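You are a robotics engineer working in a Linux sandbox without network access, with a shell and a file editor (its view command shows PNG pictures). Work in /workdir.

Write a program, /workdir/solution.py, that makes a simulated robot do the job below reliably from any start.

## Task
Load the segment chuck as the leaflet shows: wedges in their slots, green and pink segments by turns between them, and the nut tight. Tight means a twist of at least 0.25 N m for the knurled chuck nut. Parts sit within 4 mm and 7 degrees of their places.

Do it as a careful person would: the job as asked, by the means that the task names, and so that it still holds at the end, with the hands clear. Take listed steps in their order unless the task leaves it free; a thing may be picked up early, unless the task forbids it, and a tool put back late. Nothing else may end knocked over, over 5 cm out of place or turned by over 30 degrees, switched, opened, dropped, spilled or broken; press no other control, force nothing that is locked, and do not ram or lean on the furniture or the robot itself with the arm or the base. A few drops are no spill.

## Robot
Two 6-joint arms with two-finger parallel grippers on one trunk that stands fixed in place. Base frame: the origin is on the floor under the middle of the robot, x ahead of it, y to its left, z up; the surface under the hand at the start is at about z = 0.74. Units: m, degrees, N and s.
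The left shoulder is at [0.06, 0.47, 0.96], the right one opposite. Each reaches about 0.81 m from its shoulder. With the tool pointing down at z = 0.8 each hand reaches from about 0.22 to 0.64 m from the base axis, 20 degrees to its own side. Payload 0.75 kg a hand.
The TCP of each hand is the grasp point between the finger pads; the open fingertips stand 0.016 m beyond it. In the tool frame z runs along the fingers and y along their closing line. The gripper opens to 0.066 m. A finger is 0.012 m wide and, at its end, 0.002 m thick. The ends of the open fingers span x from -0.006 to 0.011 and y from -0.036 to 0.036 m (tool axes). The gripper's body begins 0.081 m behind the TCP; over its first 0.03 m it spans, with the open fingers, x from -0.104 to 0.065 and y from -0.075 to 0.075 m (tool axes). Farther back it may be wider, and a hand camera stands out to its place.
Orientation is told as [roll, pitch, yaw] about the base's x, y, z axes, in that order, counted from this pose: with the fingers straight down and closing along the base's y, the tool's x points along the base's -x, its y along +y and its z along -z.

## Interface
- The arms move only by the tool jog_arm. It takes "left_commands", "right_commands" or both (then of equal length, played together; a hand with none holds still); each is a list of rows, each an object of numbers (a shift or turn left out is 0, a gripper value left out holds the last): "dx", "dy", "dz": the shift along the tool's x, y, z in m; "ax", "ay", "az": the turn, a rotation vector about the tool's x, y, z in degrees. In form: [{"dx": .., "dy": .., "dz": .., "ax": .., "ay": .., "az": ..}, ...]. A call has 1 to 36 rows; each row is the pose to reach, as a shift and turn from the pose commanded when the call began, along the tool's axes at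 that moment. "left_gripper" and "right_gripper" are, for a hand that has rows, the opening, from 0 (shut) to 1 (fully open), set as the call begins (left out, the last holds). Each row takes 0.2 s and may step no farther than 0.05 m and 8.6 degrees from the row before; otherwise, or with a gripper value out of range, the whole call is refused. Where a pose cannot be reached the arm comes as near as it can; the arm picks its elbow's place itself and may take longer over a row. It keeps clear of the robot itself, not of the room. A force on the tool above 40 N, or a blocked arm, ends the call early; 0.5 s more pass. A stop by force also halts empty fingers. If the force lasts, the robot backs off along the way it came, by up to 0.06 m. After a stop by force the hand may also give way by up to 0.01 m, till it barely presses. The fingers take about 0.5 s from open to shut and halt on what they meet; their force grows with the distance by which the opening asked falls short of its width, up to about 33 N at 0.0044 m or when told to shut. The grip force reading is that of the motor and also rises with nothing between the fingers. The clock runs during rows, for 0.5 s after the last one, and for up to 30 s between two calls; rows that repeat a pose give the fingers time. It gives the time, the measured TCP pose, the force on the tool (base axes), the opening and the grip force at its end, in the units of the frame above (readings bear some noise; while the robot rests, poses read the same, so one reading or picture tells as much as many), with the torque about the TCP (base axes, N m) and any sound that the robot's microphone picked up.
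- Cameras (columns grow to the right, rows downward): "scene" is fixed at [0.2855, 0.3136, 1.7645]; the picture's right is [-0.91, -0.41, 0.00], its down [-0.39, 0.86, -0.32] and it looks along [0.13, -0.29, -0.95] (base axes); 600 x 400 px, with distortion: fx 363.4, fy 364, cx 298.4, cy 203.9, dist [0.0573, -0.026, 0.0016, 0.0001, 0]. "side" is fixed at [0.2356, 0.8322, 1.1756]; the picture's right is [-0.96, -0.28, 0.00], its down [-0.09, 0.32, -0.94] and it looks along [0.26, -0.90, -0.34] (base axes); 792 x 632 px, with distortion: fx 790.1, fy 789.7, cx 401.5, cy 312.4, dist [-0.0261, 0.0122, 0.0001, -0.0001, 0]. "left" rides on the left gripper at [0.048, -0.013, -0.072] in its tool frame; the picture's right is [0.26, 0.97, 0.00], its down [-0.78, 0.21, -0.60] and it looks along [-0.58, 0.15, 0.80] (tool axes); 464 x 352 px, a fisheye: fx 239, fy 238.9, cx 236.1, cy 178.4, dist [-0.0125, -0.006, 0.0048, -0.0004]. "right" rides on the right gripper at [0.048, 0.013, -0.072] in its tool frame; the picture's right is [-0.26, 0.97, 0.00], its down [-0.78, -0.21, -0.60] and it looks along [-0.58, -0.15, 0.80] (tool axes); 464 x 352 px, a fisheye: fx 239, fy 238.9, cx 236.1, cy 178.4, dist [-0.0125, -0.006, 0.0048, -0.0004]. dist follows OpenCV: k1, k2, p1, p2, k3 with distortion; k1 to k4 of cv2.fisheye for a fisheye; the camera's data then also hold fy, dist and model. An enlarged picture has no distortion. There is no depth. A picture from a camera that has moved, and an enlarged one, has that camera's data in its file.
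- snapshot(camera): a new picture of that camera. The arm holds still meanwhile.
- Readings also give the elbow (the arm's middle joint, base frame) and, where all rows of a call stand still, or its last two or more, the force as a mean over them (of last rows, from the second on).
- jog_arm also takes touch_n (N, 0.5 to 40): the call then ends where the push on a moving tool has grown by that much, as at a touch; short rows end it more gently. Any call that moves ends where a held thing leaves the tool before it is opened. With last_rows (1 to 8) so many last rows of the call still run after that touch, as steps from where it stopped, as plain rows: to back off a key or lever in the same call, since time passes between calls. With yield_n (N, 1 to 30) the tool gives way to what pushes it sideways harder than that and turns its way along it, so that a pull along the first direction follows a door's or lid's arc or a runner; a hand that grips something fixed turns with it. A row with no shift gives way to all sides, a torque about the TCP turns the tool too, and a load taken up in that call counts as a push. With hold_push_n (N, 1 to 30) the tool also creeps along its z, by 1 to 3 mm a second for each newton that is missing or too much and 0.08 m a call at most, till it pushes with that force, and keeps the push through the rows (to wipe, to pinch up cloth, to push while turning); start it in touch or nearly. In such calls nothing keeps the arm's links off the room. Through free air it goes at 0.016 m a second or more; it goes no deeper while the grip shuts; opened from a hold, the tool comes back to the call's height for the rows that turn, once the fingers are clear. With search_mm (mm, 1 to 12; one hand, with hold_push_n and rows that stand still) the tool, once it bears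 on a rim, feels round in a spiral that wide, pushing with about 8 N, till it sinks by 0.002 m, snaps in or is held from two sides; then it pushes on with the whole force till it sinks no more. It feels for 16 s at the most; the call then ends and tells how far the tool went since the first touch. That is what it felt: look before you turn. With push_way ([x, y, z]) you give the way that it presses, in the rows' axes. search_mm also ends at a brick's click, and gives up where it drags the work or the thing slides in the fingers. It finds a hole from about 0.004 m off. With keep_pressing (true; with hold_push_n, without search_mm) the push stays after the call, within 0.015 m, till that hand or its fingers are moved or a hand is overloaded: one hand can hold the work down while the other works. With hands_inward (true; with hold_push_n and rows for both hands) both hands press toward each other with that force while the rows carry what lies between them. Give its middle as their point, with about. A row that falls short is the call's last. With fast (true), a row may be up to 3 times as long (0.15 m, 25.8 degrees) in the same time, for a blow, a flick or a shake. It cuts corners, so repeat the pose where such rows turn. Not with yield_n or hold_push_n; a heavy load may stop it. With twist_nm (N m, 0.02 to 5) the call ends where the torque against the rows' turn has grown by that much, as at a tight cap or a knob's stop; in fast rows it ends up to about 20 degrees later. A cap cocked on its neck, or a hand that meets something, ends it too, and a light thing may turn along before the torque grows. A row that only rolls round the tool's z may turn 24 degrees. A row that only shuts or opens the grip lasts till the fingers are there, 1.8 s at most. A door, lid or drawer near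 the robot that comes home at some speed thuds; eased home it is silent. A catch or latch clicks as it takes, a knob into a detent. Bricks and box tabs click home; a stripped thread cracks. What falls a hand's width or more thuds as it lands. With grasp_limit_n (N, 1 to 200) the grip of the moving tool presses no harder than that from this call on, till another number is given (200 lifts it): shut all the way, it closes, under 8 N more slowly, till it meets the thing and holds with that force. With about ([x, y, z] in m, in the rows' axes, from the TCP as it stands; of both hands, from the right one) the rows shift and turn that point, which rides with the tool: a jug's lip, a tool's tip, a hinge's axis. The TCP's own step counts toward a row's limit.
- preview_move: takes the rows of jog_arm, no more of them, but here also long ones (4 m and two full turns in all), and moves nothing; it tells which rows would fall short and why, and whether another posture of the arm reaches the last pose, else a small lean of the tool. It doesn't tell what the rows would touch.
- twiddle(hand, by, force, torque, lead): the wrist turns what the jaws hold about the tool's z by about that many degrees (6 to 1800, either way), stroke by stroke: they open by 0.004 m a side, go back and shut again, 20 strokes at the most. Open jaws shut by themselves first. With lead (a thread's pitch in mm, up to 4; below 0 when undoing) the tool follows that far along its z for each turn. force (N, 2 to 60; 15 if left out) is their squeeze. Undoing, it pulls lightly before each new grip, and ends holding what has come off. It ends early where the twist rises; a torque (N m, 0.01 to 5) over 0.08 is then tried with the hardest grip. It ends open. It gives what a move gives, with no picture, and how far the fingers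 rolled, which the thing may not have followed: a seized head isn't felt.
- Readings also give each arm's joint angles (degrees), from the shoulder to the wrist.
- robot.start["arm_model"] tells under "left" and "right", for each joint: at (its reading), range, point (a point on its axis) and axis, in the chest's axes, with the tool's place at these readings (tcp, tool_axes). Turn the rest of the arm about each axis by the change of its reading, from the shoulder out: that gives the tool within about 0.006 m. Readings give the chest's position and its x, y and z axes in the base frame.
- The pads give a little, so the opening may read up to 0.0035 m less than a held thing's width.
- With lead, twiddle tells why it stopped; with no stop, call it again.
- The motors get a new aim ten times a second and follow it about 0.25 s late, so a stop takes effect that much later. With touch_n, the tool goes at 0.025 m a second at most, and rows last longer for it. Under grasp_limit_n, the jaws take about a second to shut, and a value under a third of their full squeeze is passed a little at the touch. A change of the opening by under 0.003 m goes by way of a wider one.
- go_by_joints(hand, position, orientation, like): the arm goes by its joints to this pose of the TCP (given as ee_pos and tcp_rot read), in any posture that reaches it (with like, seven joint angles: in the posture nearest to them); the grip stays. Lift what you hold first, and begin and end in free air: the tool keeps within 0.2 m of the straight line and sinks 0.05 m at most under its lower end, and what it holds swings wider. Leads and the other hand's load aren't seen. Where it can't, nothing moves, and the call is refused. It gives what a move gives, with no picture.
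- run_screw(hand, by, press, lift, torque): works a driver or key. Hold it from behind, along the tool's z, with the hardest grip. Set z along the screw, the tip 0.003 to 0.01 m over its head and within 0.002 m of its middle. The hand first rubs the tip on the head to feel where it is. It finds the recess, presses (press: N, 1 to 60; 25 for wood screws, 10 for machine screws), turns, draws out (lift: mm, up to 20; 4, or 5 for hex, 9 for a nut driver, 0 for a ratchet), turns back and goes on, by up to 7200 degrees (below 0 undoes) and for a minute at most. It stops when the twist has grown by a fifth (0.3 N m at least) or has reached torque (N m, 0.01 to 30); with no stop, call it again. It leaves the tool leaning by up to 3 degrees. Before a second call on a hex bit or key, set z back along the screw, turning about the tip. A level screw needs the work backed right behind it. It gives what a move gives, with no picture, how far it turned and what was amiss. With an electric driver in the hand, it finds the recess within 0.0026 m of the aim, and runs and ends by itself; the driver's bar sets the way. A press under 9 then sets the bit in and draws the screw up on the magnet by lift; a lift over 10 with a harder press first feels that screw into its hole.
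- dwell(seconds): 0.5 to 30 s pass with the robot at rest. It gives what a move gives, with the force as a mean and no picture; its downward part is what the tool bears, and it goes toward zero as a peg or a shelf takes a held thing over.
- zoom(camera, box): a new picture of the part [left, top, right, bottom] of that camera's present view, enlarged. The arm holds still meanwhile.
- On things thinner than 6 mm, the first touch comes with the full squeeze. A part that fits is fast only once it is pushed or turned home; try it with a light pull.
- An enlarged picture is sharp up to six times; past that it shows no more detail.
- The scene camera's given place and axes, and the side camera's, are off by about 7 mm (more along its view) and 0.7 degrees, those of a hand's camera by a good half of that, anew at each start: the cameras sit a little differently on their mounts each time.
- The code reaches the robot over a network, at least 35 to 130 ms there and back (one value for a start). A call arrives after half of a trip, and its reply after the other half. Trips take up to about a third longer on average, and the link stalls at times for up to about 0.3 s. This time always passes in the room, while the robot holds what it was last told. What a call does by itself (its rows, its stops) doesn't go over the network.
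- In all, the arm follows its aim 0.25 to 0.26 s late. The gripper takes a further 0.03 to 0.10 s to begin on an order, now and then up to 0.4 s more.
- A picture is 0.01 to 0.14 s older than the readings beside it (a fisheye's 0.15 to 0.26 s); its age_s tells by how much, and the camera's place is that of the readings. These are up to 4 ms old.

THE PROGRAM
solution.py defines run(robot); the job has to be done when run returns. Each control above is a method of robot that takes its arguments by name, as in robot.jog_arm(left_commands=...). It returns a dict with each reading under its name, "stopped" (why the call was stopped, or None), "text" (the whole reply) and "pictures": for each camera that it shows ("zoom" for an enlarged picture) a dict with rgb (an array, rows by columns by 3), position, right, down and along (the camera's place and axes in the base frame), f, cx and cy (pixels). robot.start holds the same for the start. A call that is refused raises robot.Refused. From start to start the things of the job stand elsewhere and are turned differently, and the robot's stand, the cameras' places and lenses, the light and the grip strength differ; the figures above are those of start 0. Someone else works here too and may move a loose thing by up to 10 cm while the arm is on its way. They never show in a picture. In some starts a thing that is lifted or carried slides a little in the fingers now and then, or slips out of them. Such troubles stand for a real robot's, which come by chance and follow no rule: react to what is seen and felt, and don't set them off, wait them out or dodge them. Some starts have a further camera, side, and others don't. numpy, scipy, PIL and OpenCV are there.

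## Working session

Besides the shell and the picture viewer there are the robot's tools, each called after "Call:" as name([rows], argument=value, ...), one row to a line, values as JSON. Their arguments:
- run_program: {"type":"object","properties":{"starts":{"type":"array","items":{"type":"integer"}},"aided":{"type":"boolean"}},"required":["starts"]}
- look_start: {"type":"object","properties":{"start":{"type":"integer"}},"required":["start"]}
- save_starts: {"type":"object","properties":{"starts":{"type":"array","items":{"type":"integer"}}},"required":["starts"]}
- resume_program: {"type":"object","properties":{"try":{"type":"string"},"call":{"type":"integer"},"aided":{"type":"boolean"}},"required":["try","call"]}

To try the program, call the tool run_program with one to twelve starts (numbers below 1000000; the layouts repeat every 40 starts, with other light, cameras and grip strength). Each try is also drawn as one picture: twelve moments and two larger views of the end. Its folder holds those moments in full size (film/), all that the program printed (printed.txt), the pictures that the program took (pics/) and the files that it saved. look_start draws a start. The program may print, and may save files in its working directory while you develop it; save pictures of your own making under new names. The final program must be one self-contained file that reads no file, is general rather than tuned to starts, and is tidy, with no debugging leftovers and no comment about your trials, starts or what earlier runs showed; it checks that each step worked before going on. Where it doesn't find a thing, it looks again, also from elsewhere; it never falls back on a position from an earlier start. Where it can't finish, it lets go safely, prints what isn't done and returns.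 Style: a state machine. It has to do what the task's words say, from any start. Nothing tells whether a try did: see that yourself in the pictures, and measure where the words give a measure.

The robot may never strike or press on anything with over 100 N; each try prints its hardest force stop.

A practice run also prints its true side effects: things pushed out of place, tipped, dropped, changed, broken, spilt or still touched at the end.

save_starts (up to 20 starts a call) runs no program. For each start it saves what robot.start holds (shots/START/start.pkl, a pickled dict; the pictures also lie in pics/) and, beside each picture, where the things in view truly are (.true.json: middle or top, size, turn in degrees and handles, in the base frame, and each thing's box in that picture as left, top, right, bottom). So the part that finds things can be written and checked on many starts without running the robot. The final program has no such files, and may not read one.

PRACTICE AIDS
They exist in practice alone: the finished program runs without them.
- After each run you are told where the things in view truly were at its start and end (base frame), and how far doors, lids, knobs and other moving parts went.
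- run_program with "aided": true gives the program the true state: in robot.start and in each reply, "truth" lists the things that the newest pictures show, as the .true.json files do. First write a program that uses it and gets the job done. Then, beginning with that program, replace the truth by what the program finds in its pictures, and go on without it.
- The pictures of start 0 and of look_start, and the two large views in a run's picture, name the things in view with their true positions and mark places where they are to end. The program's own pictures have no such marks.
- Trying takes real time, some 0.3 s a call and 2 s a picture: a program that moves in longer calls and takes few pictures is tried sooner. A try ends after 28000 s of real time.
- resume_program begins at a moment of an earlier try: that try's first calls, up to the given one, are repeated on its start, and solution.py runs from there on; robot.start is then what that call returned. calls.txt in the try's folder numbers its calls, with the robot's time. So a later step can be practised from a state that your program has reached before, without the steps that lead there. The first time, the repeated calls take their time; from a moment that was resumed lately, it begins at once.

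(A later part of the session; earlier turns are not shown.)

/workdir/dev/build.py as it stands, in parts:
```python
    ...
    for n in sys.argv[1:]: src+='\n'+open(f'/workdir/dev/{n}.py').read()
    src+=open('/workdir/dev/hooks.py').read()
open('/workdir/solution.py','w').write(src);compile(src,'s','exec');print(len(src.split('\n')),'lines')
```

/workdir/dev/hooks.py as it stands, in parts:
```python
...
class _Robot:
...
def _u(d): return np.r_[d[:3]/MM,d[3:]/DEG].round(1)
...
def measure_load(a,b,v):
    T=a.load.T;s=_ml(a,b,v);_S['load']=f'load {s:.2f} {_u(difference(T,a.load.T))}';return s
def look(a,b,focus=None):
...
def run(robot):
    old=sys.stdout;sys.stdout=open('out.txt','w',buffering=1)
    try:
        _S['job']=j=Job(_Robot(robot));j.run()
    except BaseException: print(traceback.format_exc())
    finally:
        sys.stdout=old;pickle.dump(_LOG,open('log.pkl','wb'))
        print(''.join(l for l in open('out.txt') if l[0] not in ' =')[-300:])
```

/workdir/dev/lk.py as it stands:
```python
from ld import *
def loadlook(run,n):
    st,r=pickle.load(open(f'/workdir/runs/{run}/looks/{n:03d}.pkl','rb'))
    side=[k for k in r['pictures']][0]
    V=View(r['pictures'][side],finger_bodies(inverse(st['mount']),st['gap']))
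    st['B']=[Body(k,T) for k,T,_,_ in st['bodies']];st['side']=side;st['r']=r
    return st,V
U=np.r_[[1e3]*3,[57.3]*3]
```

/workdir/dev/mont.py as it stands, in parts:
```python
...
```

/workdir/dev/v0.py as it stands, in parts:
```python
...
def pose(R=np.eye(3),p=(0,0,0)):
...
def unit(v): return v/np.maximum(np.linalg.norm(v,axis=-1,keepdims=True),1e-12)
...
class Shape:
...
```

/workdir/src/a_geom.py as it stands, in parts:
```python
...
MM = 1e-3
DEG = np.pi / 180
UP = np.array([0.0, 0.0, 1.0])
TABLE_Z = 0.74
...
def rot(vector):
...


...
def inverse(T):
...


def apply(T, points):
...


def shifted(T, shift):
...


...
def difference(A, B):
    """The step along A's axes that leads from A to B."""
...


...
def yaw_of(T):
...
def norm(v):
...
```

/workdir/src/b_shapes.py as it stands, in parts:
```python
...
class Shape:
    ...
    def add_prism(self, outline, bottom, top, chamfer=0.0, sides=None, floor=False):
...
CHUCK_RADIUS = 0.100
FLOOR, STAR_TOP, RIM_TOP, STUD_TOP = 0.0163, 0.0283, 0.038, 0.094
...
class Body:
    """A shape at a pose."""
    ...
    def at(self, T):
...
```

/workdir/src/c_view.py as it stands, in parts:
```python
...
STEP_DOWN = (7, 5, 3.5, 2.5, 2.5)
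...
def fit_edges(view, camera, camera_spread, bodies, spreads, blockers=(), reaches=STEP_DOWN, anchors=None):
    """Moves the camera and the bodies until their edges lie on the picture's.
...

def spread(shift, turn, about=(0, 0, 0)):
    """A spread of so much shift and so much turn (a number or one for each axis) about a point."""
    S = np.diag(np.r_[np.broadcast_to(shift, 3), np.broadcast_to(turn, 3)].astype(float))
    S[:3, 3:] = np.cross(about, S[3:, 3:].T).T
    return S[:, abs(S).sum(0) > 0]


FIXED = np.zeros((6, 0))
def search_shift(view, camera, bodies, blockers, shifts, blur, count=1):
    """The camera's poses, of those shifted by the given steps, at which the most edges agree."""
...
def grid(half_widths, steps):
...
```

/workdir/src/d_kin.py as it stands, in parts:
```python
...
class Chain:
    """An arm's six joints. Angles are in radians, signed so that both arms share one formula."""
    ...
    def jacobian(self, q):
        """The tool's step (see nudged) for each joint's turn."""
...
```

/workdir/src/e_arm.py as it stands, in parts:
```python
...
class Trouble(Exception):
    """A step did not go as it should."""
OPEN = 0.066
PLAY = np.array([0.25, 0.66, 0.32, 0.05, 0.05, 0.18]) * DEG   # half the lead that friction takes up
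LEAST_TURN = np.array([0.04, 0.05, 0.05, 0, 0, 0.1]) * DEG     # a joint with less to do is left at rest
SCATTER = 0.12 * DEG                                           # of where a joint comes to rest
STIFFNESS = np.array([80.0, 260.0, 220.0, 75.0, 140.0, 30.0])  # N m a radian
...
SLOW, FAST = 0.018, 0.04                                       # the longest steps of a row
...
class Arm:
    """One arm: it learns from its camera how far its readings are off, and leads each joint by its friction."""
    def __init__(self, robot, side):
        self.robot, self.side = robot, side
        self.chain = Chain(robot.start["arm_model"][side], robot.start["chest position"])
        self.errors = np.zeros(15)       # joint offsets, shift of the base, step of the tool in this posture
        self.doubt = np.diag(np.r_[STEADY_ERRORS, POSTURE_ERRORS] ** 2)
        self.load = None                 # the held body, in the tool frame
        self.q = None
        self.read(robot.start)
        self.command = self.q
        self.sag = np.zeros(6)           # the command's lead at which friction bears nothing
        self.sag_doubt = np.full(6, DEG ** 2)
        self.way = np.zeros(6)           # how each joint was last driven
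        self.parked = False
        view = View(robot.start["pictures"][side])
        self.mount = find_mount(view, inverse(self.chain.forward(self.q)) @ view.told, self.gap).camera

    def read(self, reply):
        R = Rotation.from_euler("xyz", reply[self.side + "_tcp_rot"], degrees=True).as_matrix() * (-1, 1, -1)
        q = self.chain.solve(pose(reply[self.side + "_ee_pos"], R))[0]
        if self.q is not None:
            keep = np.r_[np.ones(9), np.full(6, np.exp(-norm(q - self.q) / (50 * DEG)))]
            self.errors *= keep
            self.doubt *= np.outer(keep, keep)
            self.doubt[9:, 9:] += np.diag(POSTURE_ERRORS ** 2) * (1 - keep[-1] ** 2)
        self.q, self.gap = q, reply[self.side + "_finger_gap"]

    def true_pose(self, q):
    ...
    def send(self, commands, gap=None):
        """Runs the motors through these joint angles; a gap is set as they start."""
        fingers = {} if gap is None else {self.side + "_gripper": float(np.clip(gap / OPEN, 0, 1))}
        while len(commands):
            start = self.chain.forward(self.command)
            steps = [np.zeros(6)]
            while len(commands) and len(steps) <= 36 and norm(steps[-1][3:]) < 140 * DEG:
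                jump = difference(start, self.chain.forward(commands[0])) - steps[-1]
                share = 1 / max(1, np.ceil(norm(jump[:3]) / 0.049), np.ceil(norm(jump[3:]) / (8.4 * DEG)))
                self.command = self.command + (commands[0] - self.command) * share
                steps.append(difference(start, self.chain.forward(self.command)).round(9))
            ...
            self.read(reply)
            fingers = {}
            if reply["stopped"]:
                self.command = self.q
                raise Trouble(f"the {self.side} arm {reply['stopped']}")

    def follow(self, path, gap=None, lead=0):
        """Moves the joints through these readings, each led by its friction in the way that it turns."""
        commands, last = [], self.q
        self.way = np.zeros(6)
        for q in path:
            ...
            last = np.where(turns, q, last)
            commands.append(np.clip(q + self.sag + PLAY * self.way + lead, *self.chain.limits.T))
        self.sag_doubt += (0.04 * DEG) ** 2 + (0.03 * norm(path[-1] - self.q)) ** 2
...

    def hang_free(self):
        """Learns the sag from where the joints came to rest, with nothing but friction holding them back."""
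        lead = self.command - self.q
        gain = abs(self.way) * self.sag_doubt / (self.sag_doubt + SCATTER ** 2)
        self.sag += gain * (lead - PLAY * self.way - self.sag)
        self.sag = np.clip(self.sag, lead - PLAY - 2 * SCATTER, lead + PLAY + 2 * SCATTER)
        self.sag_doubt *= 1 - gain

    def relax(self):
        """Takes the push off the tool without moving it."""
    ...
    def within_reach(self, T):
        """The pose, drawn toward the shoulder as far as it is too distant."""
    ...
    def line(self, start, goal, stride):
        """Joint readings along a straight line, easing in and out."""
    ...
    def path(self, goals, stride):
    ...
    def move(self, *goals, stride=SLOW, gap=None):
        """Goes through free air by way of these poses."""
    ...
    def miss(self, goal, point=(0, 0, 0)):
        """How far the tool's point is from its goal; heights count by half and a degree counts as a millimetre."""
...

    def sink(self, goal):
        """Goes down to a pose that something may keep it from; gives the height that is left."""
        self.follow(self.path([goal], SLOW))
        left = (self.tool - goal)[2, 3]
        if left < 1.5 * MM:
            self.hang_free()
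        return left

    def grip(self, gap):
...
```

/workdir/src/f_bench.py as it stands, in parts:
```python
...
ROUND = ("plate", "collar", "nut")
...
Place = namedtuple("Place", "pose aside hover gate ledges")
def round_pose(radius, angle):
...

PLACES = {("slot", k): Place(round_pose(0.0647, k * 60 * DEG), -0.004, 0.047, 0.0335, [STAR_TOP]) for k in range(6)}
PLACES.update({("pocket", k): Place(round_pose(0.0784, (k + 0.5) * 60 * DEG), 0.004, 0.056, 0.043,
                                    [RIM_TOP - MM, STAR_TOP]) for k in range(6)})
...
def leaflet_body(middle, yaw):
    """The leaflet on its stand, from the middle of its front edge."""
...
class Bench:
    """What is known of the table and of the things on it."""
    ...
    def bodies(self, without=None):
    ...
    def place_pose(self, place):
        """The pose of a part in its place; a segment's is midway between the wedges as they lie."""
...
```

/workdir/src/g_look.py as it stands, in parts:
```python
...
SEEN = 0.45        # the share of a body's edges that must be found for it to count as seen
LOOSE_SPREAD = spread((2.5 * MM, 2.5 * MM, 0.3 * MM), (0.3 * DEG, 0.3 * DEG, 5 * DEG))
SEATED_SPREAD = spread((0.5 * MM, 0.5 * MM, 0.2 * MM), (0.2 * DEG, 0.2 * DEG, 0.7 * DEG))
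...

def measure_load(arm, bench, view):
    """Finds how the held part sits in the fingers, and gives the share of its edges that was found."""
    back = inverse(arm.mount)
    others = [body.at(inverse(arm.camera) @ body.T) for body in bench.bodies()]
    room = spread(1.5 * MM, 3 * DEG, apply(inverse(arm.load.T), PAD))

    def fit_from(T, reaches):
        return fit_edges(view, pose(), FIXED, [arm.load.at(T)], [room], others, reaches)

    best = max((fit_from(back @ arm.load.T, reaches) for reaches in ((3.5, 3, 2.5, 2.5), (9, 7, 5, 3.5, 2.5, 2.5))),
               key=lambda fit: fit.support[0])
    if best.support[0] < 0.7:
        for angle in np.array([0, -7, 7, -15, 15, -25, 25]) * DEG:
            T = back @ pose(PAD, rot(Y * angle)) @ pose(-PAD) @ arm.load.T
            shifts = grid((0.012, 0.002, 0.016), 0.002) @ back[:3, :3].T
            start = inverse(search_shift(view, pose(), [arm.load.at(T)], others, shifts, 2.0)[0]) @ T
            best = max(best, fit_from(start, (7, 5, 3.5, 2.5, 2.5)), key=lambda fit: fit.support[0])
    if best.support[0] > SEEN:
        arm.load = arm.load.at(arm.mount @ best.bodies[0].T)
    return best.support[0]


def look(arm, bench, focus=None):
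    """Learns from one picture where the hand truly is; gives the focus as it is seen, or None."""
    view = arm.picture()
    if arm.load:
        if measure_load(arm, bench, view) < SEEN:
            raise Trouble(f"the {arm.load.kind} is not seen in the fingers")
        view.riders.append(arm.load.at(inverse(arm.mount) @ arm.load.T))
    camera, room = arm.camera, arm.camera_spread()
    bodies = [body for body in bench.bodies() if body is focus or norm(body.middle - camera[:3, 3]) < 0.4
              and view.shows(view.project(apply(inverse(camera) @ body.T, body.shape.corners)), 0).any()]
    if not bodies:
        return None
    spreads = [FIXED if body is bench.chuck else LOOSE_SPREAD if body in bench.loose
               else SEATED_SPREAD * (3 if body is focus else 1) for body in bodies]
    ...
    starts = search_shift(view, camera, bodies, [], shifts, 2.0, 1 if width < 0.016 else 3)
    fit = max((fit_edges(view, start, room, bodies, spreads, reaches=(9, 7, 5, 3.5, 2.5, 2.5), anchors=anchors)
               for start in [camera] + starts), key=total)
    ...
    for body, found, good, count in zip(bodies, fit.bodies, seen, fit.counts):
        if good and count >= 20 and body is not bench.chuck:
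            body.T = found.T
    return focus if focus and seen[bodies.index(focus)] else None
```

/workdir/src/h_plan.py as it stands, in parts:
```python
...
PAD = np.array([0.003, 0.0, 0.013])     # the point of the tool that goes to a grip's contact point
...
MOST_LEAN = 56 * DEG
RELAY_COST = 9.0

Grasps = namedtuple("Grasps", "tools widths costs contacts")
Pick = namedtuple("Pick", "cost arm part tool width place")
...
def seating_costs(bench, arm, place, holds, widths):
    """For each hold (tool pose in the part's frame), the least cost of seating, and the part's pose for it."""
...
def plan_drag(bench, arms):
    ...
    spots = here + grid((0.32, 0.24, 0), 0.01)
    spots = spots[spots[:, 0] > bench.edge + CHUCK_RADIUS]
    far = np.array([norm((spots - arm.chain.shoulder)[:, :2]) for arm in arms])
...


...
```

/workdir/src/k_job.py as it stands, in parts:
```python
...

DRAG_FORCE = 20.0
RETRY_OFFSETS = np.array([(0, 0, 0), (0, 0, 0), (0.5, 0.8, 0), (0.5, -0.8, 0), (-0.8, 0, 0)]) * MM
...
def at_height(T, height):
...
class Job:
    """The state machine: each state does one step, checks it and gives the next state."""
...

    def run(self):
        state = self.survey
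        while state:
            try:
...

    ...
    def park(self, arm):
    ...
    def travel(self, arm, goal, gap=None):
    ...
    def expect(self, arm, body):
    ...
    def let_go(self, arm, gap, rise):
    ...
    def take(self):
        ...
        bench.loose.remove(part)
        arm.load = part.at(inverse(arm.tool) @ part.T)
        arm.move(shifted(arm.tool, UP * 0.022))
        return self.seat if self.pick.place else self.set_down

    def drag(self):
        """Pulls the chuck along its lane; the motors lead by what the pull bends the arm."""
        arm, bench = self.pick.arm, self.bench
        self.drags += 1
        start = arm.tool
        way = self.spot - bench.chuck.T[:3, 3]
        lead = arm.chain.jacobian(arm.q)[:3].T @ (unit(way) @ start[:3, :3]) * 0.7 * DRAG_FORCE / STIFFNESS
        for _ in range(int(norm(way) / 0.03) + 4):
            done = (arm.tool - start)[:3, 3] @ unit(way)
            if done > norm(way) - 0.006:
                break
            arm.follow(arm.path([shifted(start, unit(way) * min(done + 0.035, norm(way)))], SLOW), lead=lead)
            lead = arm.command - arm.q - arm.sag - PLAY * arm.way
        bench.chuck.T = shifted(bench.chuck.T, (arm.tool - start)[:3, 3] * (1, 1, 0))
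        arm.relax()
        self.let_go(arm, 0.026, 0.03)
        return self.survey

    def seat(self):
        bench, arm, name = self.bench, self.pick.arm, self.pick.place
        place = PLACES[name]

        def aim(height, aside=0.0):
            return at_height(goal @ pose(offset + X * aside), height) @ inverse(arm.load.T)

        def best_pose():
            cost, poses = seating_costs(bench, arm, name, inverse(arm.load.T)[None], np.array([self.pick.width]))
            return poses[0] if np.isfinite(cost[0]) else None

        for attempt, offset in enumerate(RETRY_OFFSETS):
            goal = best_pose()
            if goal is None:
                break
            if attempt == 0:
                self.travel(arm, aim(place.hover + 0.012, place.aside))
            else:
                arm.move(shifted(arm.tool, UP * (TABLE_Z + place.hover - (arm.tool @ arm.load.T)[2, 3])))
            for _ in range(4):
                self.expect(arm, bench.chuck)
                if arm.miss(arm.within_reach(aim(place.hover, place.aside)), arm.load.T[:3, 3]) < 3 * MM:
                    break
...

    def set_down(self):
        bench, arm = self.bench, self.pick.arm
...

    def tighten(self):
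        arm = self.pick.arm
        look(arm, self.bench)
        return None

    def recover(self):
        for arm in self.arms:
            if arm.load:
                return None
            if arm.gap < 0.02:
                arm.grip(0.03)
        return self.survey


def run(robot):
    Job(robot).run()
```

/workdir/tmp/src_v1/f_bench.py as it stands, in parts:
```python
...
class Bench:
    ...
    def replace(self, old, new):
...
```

```bash
cd /workdir; python3 - <<'E'
import sys;sys.path.insert(0,'dev')
from lk import *
st,V=loadlook('010_start40',93)
print([(k,T[:3,3]/MM,yaw_of(T)/DEG) for k,T,l,f in st['bodies'] if k=='green'])
D=pickle.load(open('tmp/D.pkl','rb'))
for j in (0,1,2):
    A=[];b=[]
    for p,c in D:
        if min(abs(p['dq'][j]),abs(c['dq'][j]))>.12 and p['mono'][j] and c['mono'][j] and np.sign(p['dq'][j])!=np.sign(c['dq'][j]):
            r=norm(c['T'][:2,3]-(.06,.47 if c['arm']=='left' else -.47))
            b.append((c['lead'][j]-p['lead'][j])*np.sign(c['dq'][j])/2);A.append([1,r-.5,c['load'],c['run'][-2:]=='41',c['run'][-2:]=='63',c['arm']=='left'])
    A=np.array(A,float);b=np.array(b);co=np.linalg.lstsq(A,b,rcond=None)[0];print(j,co,(b-A@co).std(),A.mean(0))
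E
python3 dev/mont.py 2 1 runs/010_start40/looks/092.jpg runs/010_start40/looks/093.jpg
```

```text
[('green', array([513.6 ,   8.88, 757.23]), np.float64(70.68235376016933)), ('green', array([636.95, 232.21, 740.  ]), np.float64(-161.7256829555732)), ('green', array([622., 363., 740.]), np.float64(153.0))]
0 [ 0.19 -0.1   0.08 -0.   -0.03 -0.01] 0.05412527048384543 [1.   0.04 0.79 0.23 0.69 0.23]
1 [ 0.68  0.53  0.21 -0.05 -0.05 -0.01] 0.19119509250028033 [1.   0.05 0.81 0.23 0.68 0.24]
2 [ 0.29 -0.12 -0.02 -0.   -0.13  0.16] 0.3580768643127481 [1.   0.07 0.91 0.24 0.65 0.31]
```

View /workdir/tmp/m.png

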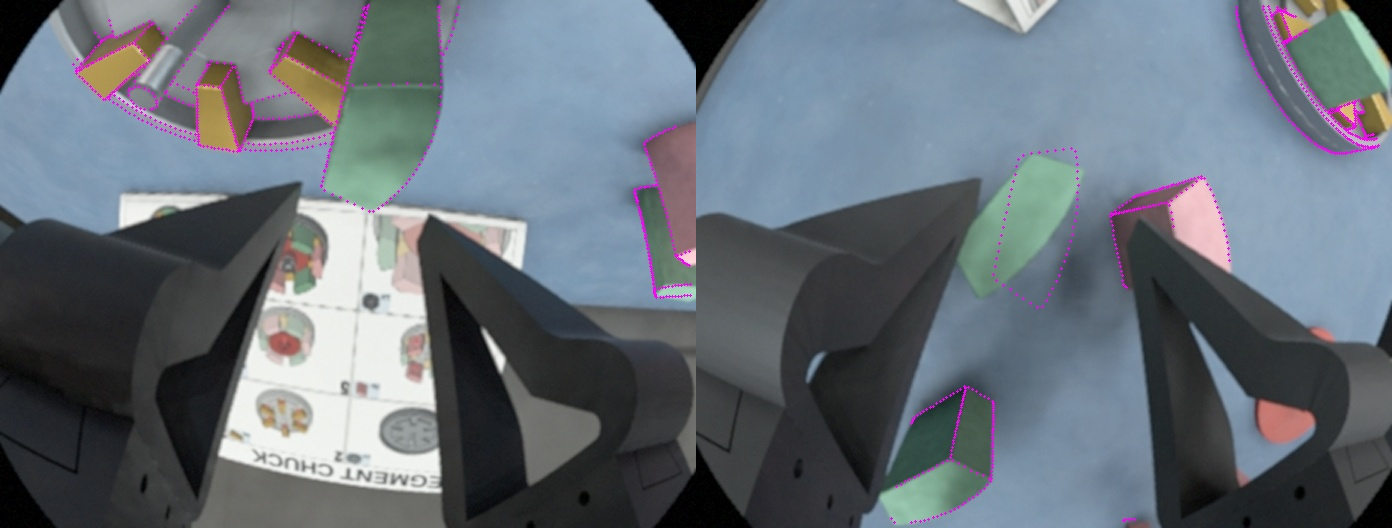

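```bash
cd /workdir; cat > tmp/c2.py <<'E'
import sys;sys.path.insert(0,'dev')
from lk import *
S=[]
for run in ['010_start40','010_start41','010_start53','010_start63']:
  had=False
  fs=sorted(glob.glob(f'runs/{run}/looks/*.pkl'))
  for i,f in enumerate(fs):
    st,r=pickle.load(open(f,'rb'))
    if not st['load']: had=False;continue
    if had or st['load'][0]!='wedge': continue
    had=True;n=int(f[-7:-4])
    st0,V=loadlook(run,n);st1,V1=loadlook(run,n+1)
    if not st1['load']: continue
    T=st1['r']['truth'];T=T['things'] if isinstance(T,dict) else T
    tool=st1['cam']@inverse(st1['mount']);mid=apply(tool@st1['load'][1],[0,0,.015])
    w=[t for t in T if t['name']=='brass wedge' and norm(np.array(t['centre'])-mid)<.015]
    if w: S.append((run,st0,V,st1,V1,w[0]))
print(len(S))
def shape(L,a,b,ch):
    s=Shape(2.5*MM);s.add_prism([(-L,-a),(L,-b),(L,b),(-L,a)],0,.03,ch*MM);return s
for L,a,b,ch in ((.0255,.0065,.0133,.4),(.0255,.0065,.0133,.2),(.0255,.0065,.0135,.3),(.0255,.0065,.0137,.4),(.0257,.0065,.0135,.4),(.0255,.0067,.0135,.4),(.0255,.0063,.0133,.2)):
    sh=shape(L,a,b,ch);R=[]
    for run,st0,V,st1,V1,w in S:
        if run[-2:]=='63' and len(R)>24: continue
        T0=inverse(st0['mount'])@st0['load'][1]
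        room=spread(3*MM,6*DEG,apply(inverse(st0['load'][1]),PAD))
        T=inverse(st0['mount'])@st1['load'][1]
        f=fit_edges(V1,pose(),FIXED,[Body('wedge',T,sh)],[room],[],(3.5,3,2.5,2.5,2.5,2.5))
        d=difference(T0,f.bodies[0].T);e=apply(st1['cam']@f.bodies[0].T,[0,0,.015])-w['centre']
        eye=apply(inverse(T0),[0,0,0])
        R.append([np.sign(eye[0])*1,*(d[3:]/DEG),e[2]/MM,f.support[0],eye[0]/MM])
    R=np.array(R);R=R[abs(R[:,2])<10]
    print(L,a,b,ch,*[f'| n{m.sum()} mean {R[m,1:].mean(0)} sd {R[m,1:5].std(0)}' for m in (R[:,0]>0,R[:,0]<0)])
E
python3 tmp/c2.py
```

```text
41
0.0255 0.0065 0.0133 0.4 | n15 mean [ 0.56  1.79 -0.36  0.14  0.9  25.41] sd [0.96 1.9  1.07 1.07] | n10 mean [  0.24   0.42   0.37   1.26   0.85 -31.06] sd [1.92 0.61 0.67 0.93]
0.0255 0.0065 0.0133 0.2 | n15 mean [ 0.5   1.81 -0.36 -0.11  0.9  25.41] sd [0.99 2.   1.06 1.06] | n10 mean [  0.29   0.46   0.34   0.9    0.86 -31.06] sd [1.98 0.73 0.69 0.92]
0.0255 0.0065 0.0135 0.3 | n15 mean [ 0.43  2.78 -0.12 -0.28  0.89 25.41] sd [1.1  2.62 1.08 1.01] | n10 mean [ -0.29   0.73   0.51   1.02   0.84 -31.06] sd [1.68 0.78 0.67 0.95]
0.0255 0.0065 0.0137 0.4 | n15 mean [-0.17  3.35 -0.08 -0.35  0.86 25.41] sd [1.31 2.89 1.02 0.93] | n10 mean [ -0.35   0.9    0.66   1.07   0.83 -31.06] sd [1.57 0.87 0.67 0.97]
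0.0257 0.0065 0.0135 0.4 | n15 mean [ 0.47  2.16 -0.18 -0.56  0.9  25.41] sd [1.07 2.24 1.09 1.08] | n10 mean [ -0.32   0.64   0.43   0.83   0.85 -31.06] sd [1.73 0.61 0.63 1.01]
0.0255 0.0067 0.0135 0.4 | n15 mean [-0.11  2.95 -0.19 -0.22  0.88 25.41] sd [1.29 2.71 0.99 1.03] | n10 mean [  0.12   0.43   0.43   0.97   0.84 -31.06] sd [2.83 1.12 0.88 0.93]
0.0255 0.0063 0.0133 0.2 | n15 mean [ 0.58  1.45 -0.3   0.09  0.89 25.41] sd [0.94 1.87 1.06 0.93] | n10 mean [  0.41   0.37   0.34   1.1    0.84 -31.06] sd [1.78 0.86 0.62 0.82]
```

```bash
cd /workdir; cp -r src tmp/src_v2; python3 - <<'E'
import re
def sub(f,a,b):
    s=open(f).read();assert s.count(a)==1,(f,a,s.count(a));open(f,'w').write(s.replace(a,b))
f='src/c_view.py'
sub(f,'''def spread(shift, turn, about=(0, 0, 0)):
    """A spread of so much shift and so much turn (a number or one for each axis) about a point."""
    S = np.diag(np.r_[np.broadcast_to(shift, 3), np.broadcast_to(turn, 3)].astype(float))
''','''def spread(shift, turn, about=(0, 0, 0), axes=np.eye(3)):
    """A spread of so much shift and so much turn (a number or one for each axis) about a point."""
    S = np.kron(np.eye(2), axes) * np.r_[np.broadcast_to(shift, 3), np.broadcast_to(turn, 3)]
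''')
f='src/e_arm.py'
sub(f,'''PLAY = np.array([0.25, 0.66, 0.32, 0.05, 0.05, 0.18]) * DEG   # half the lead that friction takes up
''','''PLAY = np.array([0.19, 0.64, 0.30, 0.05, 0.05, 0.18]) * DEG   # half the lead that friction takes up
PLAY_PER_REACH = np.array([0, 0.53, 0, 0, 0, 0]) * DEG         # for each metre beyond the first half
PLAY_PER_WEIGHT = np.array([0.03, 0.09, 0, 0, 0, 0]) * DEG     # for each newton that is carried
WEIGHT = {"wedge": 2.2, "green": 2.6, "pink": 2.6, "plate": 2.1, "collar": 0.1, "nut": 1.5}
TOUCH = 3.8                                                    # an empty hand that reads more, upward, bears on something
MOST_SAG = 2.5 * DEG
''')
sub(f,'''        self.load = None                 # the held body, in the tool frame
''','''        self.load = None                 # the held body, in the tool frame
        self.hold = None                 # its pose as it was gripped, or after it last slid
        self.glimpse = None              # its pose as the last picture alone showed it
''')
sub(f,'''        self.q, self.gap = q, reply[self.side + "_finger_gap"]
''','''        self.q, self.gap, self.force = q, reply[self.side + "_finger_gap"], np.array(reply[self.side + "_force"])

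    def carry(self, body):
        self.load = body.at(inverse(self.tool) @ body.T)
        self.hold, self.glimpse = self.load.T, None

    @property
    def weight(self):
        return WEIGHT[self.load.kind] if self.load else 0.0

    @property
    def play(self):
        reach = norm((self.tool[:3, 3] - self.chain.shoulder)[:2])
        return PLAY + PLAY_PER_REACH * (reach - 0.5) + PLAY_PER_WEIGHT * self.weight

    @property
    def bears(self):
        return self.force[2] > TOUCH - self.weight
''')
sub(f,'''            if reply["stopped"]:
                self.command = self.q
                raise Trouble(f"the {self.side} arm {reply['stopped']}")
''','''            if reply["stopped"] or "out of reach" in reply["text"]:
                self.forget_command()
                raise Trouble(f"the {self.side} arm {reply['stopped'] or 'fell short'}")

    def forget_command(self):
        """For when the robot has set the motors' aim by itself."""
        self.command = self.q + self.sag
        self.sag_doubt[:] = DEG ** 2
''')
sub(f,'''        commands, last = [], self.q
''','''        commands, last, play = [], self.q, self.play
''')
sub(f,'''q + self.sag + PLAY * self.way + lead''','''q + self.sag + play * self.way + lead''')
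sub(f,'''        lead = self.command - self.q
        gain = abs(self.way) * self.sag_doubt / (self.sag_doubt + SCATTER ** 2)
        self.sag += gain * (lead - PLAY * self.way - self.sag)
        self.sag = np.clip(self.sag, lead - PLAY - 2 * SCATTER, lead + PLAY + 2 * SCATTER)
        self.sag_doubt *= 1 - gain
''','''        lead, play = self.command - self.q, self.play
        gain = abs(self.way) * self.sag_doubt / (self.sag_doubt + SCATTER ** 2)
        self.sag += gain * (lead - play * self.way - self.sag)
        self.sag = np.clip(self.sag, lead - play - 2 * SCATTER, lead + play + 2 * SCATTER)
        self.sag_doubt *= 1 - gain
        astray = np.where(abs(self.sag) > MOST_SAG, self.sag, 0)
        self.command, self.sag = self.command - astray, self.sag - astray
''')
sub(f,'''    def sink(self, goal):
        """Goes down to a pose that something may keep it from; gives the height that is left."""
        self.follow(self.path([goal], SLOW))
        left = (self.tool - goal)[2, 3]
        if left < 1.5 * MM:
            self.hang_free()
        return left
''','''    def sink(self, goal, enough=1.5 * MM):
        """Goes down to a pose, unless it comes to bear on something before; gives the height that is left."""
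        aim = goal
        for _ in range(3):
            self.follow(self.path([aim], SLOW))
            left = (self.tool - goal)[2, 3]
            if self.bears:
                break
            self.hang_free()
            if left < enough:
                break
            aim = shifted(goal, -UP * left / 2)
        return left
''')
f='src/g_look.py'
s=open(f).read()
a=s.index('def measure_load');b=s.index('def look(')
s=s[:a]+'''def measure_load(arm, bench, view):
    """Finds how the held part sits in the fingers, and gives the share of its edges that was found.

    A picture tells a small part's tilt less well than the grip did, so that tilt is kept until the part slides.
    """
    back = inverse(arm.mount)
    others = [body.at(inverse(arm.camera) @ body.T) for body in bench.bodies()]
    last = arm.hold if arm.glimpse is None else arm.glimpse
    pad = apply(inverse(last), PAD)

    def fit_from(T, reaches):
        return fit_edges(view, pose(), FIXED, [arm.load.at(T)], [spread(1.5 * MM, 3 * DEG, pad)], others, reaches)

    best = max((fit_from(back @ last, reaches) for reaches in (CLOSE_IN, WIDE_IN)), key=lambda fit: fit.support[0])
    if best.support[0] < 0.7:
        for angle in np.array([0, -7, 7, -15, 15, -25, 25]) * DEG:
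            T = back @ pose(PAD, rot(Y * angle)) @ pose(-PAD) @ last
            shifts = grid((0.012, 0.002, 0.016), 0.002) @ back[:3, :3].T
            start = inverse(search_shift(view, pose(), [arm.load.at(T)], others, shifts, 2.0)[0]) @ T
            best = max(best, fit_from(start, STEP_DOWN), key=lambda fit: fit.support[0])
    if best.support[0] > SEEN:
        seen = arm.mount @ best.bodies[0].T
        slid = max(norm(apply(seen, pad) - PAD) / MM, norm(difference(last, seen)[3:]) / (1.3 * DEG))
        if slid > (4 if arm.glimpse is None else 1.3):
            arm.hold = seen @ inverse(last) @ arm.hold
        arm.glimpse = seen
        if arm.load.kind in SMALL:
            room = spread(0.8 * MM, np.array([0.8, 0.35, 1.0]) * DEG, pad, arm.hold[:3, :3].T)
            seen = arm.mount @ fit_edges(view, pose(), FIXED, best.bodies, [room], others, CLOSE_IN,
                                         [pose(), back @ arm.hold]).bodies[0].T
        arm.load = arm.load.at(seen)
    return best.support[0]


'''+s[b:]
s=s.replace('''LOOSE_SPREAD =''','''SMALL = ("wedge", "collar", "nut")
CLOSE_IN, WIDE_IN = (3.5, 3, 2.5, 2.5), (9, 7, 5, 3.5, 2.5, 2.5)
LOOSE_SPREAD =''',1).replace('reaches=(9, 7, 5, 3.5, 2.5, 2.5), anchors','reaches=WIDE_IN, anchors')
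s=s.replace('''        if good and count >= 20 and body is not bench.chuck:
            body.T = found.T
''','''        if good and body is not bench.chuck and (body is focus or count >= 40 and body not in bench.loose):
            body.T = found.T
''')
open(f,'w').write(s)
f='src/f_bench.py'
sub(f,'''Place(round_pose(0.0647, k * 60 * DEG), -0.004, 0.047, 0.0335, [STAR_TOP])''','''Place(round_pose(0.0643, k * 60 * DEG), -0.004, 0.047, 0.0325, [STAR_TOP])''')
sub(f,'0.004, 0.056, 0.043,','0.004, 0.056, 0.042,')
f='src/h_plan.py'
sub(f,'''    spots = spots[spots[:, 0] > bench.edge + CHUCK_RADIUS]''','''    spots = spots[spots[:, 0] > min(max(bench.edge + CHUCK_RADIUS, NEAREST), here[0] - MM)]''')
sub(f,'''RELAY_COST = 9.0
''','''RELAY_COST = 9.0
NEAREST = 0.345                         # a hand that pulls the chuck nearer would meet the robot's stand
''')
f='src/k_job.py'
sub(f,'DRAG_FORCE = 20.0','DRAG_PULL, DRAG_LIFT = 9.0, 7.0')
sub(f,'''        arm.load = part.at(inverse(arm.tool) @ part.T)
''','''        arm.carry(part)
''')
s=open(f).read()
a=s.index('    def drag(');b=s.index('    def set_down(')
s=s[:a]+'''    def drag(self):
        """Pulls the chuck along its lane, easing its weight; the motors lead by what the pull bends the arm."""
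        arm, bench = self.pick.arm, self.bench
        self.drags += 1
        start = arm.tool
        way = self.spot - bench.chuck.T[:3, 3]
        lead = arm.chain.jacobian(arm.q)[:3].T @ ((unit(way) * DRAG_PULL + UP * DRAG_LIFT) @ start[:3, :3]) / STIFFNESS
        for _ in range(int(norm(way) / 0.02) + 4):
            done = (arm.tool - start)[:3, 3] @ unit(way)
            if done > norm(way) - 0.006 or abs(lead[0]) > 6.5 * DEG:
                break
            arm.follow(arm.path([shifted(start, unit(way) * min(done + 0.024, norm(way)))], SLOW), lead=lead)
            lead = arm.command - arm.q - arm.sag - arm.play * arm.way
        bench.chuck.T = shifted(bench.chuck.T, (arm.tool - start)[:3, 3] * (1, 1, 0))
        arm.relax()
        self.let_go(arm, 0.026, 0.03)
        return self.survey

    def seat(self):
        bench, arm, name = self.bench, self.pick.arm, self.pick.place
        place = PLACES[name]

        def aim(height, aside=0.0):
            return at_height(goal @ pose(offset + X * aside), height) @ inverse(arm.load.T)

        def best_pose():
            cost, poses = seating_costs(bench, arm, name, inverse(arm.load.T)[None], np.array([self.pick.width]))
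            return poses[0] if np.isfinite(cost[0]) else None

        def foot():
            return (arm.tool @ arm.load.T)[2, 3] - TABLE_Z

        for attempt, offset in enumerate(RETRY_OFFSETS):
            goal = best_pose()
            if goal is None:
                break
            if attempt == 0:
                self.travel(arm, aim(place.hover + 0.012, place.aside))
            else:
                arm.move(shifted(arm.tool, UP * (place.hover + 0.004 - foot())))
            for _ in range(4):
                self.expect(arm, bench.chuck)
                if arm.miss(arm.within_reach(aim(place.hover, place.aside)), arm.load.T[:3, 3]) < 3 * MM:
                    break
                arm.move(aim(place.hover, place.aside))
            if name[0] not in ROUND:
                goal = bench.place_pose(name)
            arm.move(*[aim(place.gate + 0.0035, place.aside)] * (place.aside != 0), aim(place.gate))
            self.expect(arm, bench.chuck)
            for _ in range(3):
                if arm.miss(aim(min(foot(), place.gate + MM)), arm.load.T[:3, 3]) > 0.7 * MM:
                    lower = min(foot() - 0.7 * MM, place.gate)
                    arm.move(aim(lower if lower > place.ledges[0] + MM else place.gate))
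            if name[0] == "nut":
                arm.sink(aim(STUD_TOP - 0.007))
                return self.tighten
            if all(arm.sink(aim(ledge - 0.0055), 0.003) < 0.0035 for ledge in place.ledges) and self.press_home(arm, goal):
                part = bench.seated[name] = arm.load.at(goal)
                self.let_go(arm, arm.gap + 0.009, 0.035)
                self.expect(arm, part)
                return self.plan
        arm.move(shifted(arm.tool, UP * (place.hover + 0.004 - foot())))
        return self.set_down

    def press_home(self, arm, goal):
        """Lowers the held part straight down until it stands; tells whether it has got to the goal's height."""
        for _ in range(3):
            left = (arm.tool @ arm.load.T - goal)[2, 3]
            arm.follow(arm.path([shifted(arm.tool, -UP * (left + 0.004))], SLOW))
            left = (arm.tool @ arm.load.T - goal)[2, 3]
            if left < MM or arm.bears:
                break
            arm.hang_free()
        return left < 0.0028

'''+s[b:]
a=s.index('    def tighten(');b=s.index('    def recover(')
s=s[:a]+'''    def tighten(self):
        arm = self.pick.arm
        for _ in range(5):
            reply = self.robot.twiddle(hand=arm.side, by=900, force=20, torque=0.5, lead=1.75)
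            arm.read(reply)
            arm.forget_command()
            print("TW", reply["t"], arm.tool[:3, 3] / MM, arm.q / DEG, {k: v for k, v in reply.items() if not k.startswith(("left", "right", "chest", "text", "truth"))},
                  [line for line in reply["text"].split("\\n") if not line.startswith(("t:", "left_", "right_", "chest"))])
            arm.load = None
            look(arm, self.bench)
            if "tight" in reply["text"] or reply["stopped"]:
                break
        arm.move(shifted(arm.tool, UP * 0.05))
        look(arm, self.bench)
        self.park(arm)
        return None

'''+s[b:]
open(f,'w').write(s)
E
cat >> dev/hooks.py <<'E'
def _dump(j,name):
    bd=lambda b:b and (b.kind,b.T)
    d=dict(state=name,arms=[{k:(bd(v) if k=='load' else v) for k,v in vars(a).items() if k not in('robot','chain')} for a in j.arms],
      chuck=bd(j.bench.chuck),leaflet=j.bench.leaflet and j.bench.leaflet.T,edge=j.bench.edge,loose=[bd(b) for b in j.bench.loose],seated={k:bd(b) for k,b in j.bench.seated.items()},
      pick=j.pick and (j.pick.cost,j.arms.index(j.pick.arm),bd(j.pick.part),*j.pick[3:]),rest={k:v for k,v in vars(j).items() if k not in('robot','arms','bench','pick')})
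    os.makedirs('states',exist_ok=True);pickle.dump(d,open(f'states/{_S["calls"]}_{name}.pkl','wb'))
def _restore(robot,f):
    d=pickle.load(open(f,'rb'));j=Job.__new__(Job);vars(j).update(d['rest']);j.robot=robot;bd=lambda b:b and Body(*b)
    st=pickle.load(open(f.split('/states')[0]+'/log.pkl','rb'))[0][2] if 'arm_model' not in robot.start else robot.start
    j.arms=[]
    for v in d['arms']:
        a=Arm.__new__(Arm);vars(a).update(v);a.robot=robot;a.chain=Chain(st['arm_model'][a.side],st['chest position']);a.load=bd(v['load']);j.arms.append(a)
    b=j.bench=Bench();b.chuck=bd(d['chuck']);b.leaflet=None if d['leaflet'] is None else leaflet_body(d['leaflet'][:2,3],yaw_of(d['leaflet']));b.edge=d['edge']
    b.loose=[bd(x) for x in d['loose']];b.seated={k:bd(x) for k,x in d['seated'].items()}
    p=d['pick'];j.pick=p and Pick(p[0],j.arms[p[1]],min(b.bodies()+[bd(p[2])],key=lambda x:norm((x.T-p[2][1]).ravel())+(x.kind!=p[2][0])),*p[3:])
    _S['calls']=int(f.split('/')[-1].split('_')[0])
    return j,getattr(j,d['state'])
def _wrap2(name):
    f=getattr(Job,name)
    def g(s):
        _dump(s,name)
        if _S['t']>LIMIT: print('TIME LIMIT');return None
        return f(s)
    setattr(Job,name,g)
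LIMIT=globals().get('LIMIT',1250)
for _n in [n for n in 'survey plan tighten recover inspect seat'.split() if hasattr(Job,n)]: _wrap2(_n)
if 'RESUME' in globals():
    def run(robot):
        old=sys.stdout;sys.stdout=open('out.txt','w',buffering=1)
        try:
            j,state=_restore(_Robot(robot),RESUME);_S['job']=j;j.run(state)
        except BaseException: print(traceback.format_exc())
        finally:
            sys.stdout=old;pickle.dump(_LOG,open('log.pkl','wb'))
            print(''.join(l for l in open('out.txt') if l[0] not in ' =')[-600:])
E
python3 - <<'E'
def sub(f,a,b):
    s=open(f).read();assert s.count(a)==1,(f,a,s.count(a));open(f,'w').write(s.replace(a,b))
sub('/workdir/src/k_job.py','''    def run(self):
        state = self.survey
''','''    def run(self, state):
''')
sub('/workdir/src/k_job.py','''    Job(robot).run()''','''    job = Job(robot)
    job.run(job.survey)''')
sub('/workdir/dev/hooks.py',"j=Job(_Robot(robot));j.run()","j=Job(_Robot(robot));j.run(j.survey)")
sub('/workdir/dev/hooks.py',"""_S['load']=f'load {s:.2f} {_u(difference(T,a.load.T))}';return s""","""_S['load']=f'load {s:.2f} {_u(difference(T,a.load.T))}'+(' SLID' if h is not a.hold else '');return s""")
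sub('/workdir/dev/hooks.py',"T=a.load.T;s=_ml","T=a.load.T;h=a.hold;s=_ml")
E
grep -n "^X, Y\|^PAD" src/*.py; python3 dev/build.py truth_survey; cat > tmp/c3.py <<'E'
import sys;sys.path.insert(0,'dev')
from lk import *
class A: pass
for run,ns in (('010_start41',[9,10,11]),('010_start41',[51,52,53,54,55]),('010_start63',[29,30,31,32]),('010_start63',[44,45,46,47,48,49])):
    a=A()
    for n in ns:
        st,V=loadlook(run,n)
        if not st['load']: break
        if n==ns[0]: a.load=Body(*st['load']);a.hold=a.load.T;a.glimpse=None;T0=a.hold
        a.mount=st['mount'];a.camera=st['cam'];b=Bench();b.chuck=st['B'][0];b.loose=st['B'][1:]
        h=a.hold;s=measure_load(a,b,V);print(n,round(s,2),difference(T0,a.load.T)*U,difference(T0,a.glimpse)*U,h is not a.hold)
E
python3 tmp/c3.py
```

```text
src/h_plan.py:3:X, Y = np.eye(3)[:2]
src/h_plan.py:4:PAD = np.array([0.003, 0.0, 0.013])     # the point of the tool that goes to a grip's contact point
1661 lines
9 0.83 [ 0.45  0.25  1.23  0.76  0.13 -0.16] [0.18 0.44 1.56 1.29 1.03 0.22] False
10 0.82 [ 0.41  0.25  1.27  0.66  0.14 -0.29] [0.08 0.54 1.72 1.44 1.19 0.34] False
11 0.79 [0.54 0.05 1.1  0.68 0.12 0.53] [0.11 0.48 1.65 1.39 1.07 0.6 ] False
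51 0.92 [-0.02  0.75  0.63  0.33  0.02  0.94] [-0.47  0.84  0.92  0.6   1.02  1.06] False
52 0.94 [-0.01  0.73  0.65  0.31  0.02  0.93] [-0.54  0.83  0.92  0.61  1.3   1.07] False
53 0.92 [-0.07  0.74  0.57  0.33  0.03  0.96] [-0.68  0.85  0.94  0.67  1.69  1.1 ] False
54 0.93 [-0.07  0.72  0.62  0.29  0.02  0.99] [-0.69  0.83  0.98  0.65  1.74  1.16] False
55 0.92 [-0.09  0.68  0.57  0.28  0.    1.03] [-0.59  0.77  0.9   0.58  1.28  1.19] False
29 0.92 [-0.49 -1.82  0.16  0.51  0.27 -1.29] [-1.83 -1.44  0.06  1.32  3.31 -2.12] False
30 0.92 [-0.29 -1.89  0.21  0.44  0.23 -1.31] [-1.79 -1.3  -0.03  1.66  3.33 -2.12] False
31 0.93 [-0.35 -1.86  0.06  0.44  0.24 -1.27] [-1.8  -1.37  0.15  1.54  3.36 -2.12] False
44 0.89 [ 0.47 -1.8   0.1   0.25  0.01  0.16] [-0.06 -1.76  0.13  0.5   1.4   0.08] False
45 0.94 [ 0.47 -1.82  0.09  0.24  0.02  0.13] [-0.27 -1.79  0.42  0.72  1.88  0.31] False
46 0.92 [ 0.44 -1.81 -0.03  0.26  0.02  0.13] [-0.44 -1.78  0.47  0.77  2.26  0.35] False
47 0.94 [ 0.4  -1.9   0.18  0.23  0.03  0.3 ] [-0.83 -1.82  0.63  0.88  3.14  0.61] False
48 0.9 [ 0.41 -1.9   0.2   0.24  0.03  0.29] [-1.04 -1.84  0.68  0.62  3.71  0.5 ] False
49 0.92 [ 0.41 -1.89  0.17  0.25  0.02  0.32] [-1.17 -1.8   0.88  0.97  3.92  0.66] False
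```

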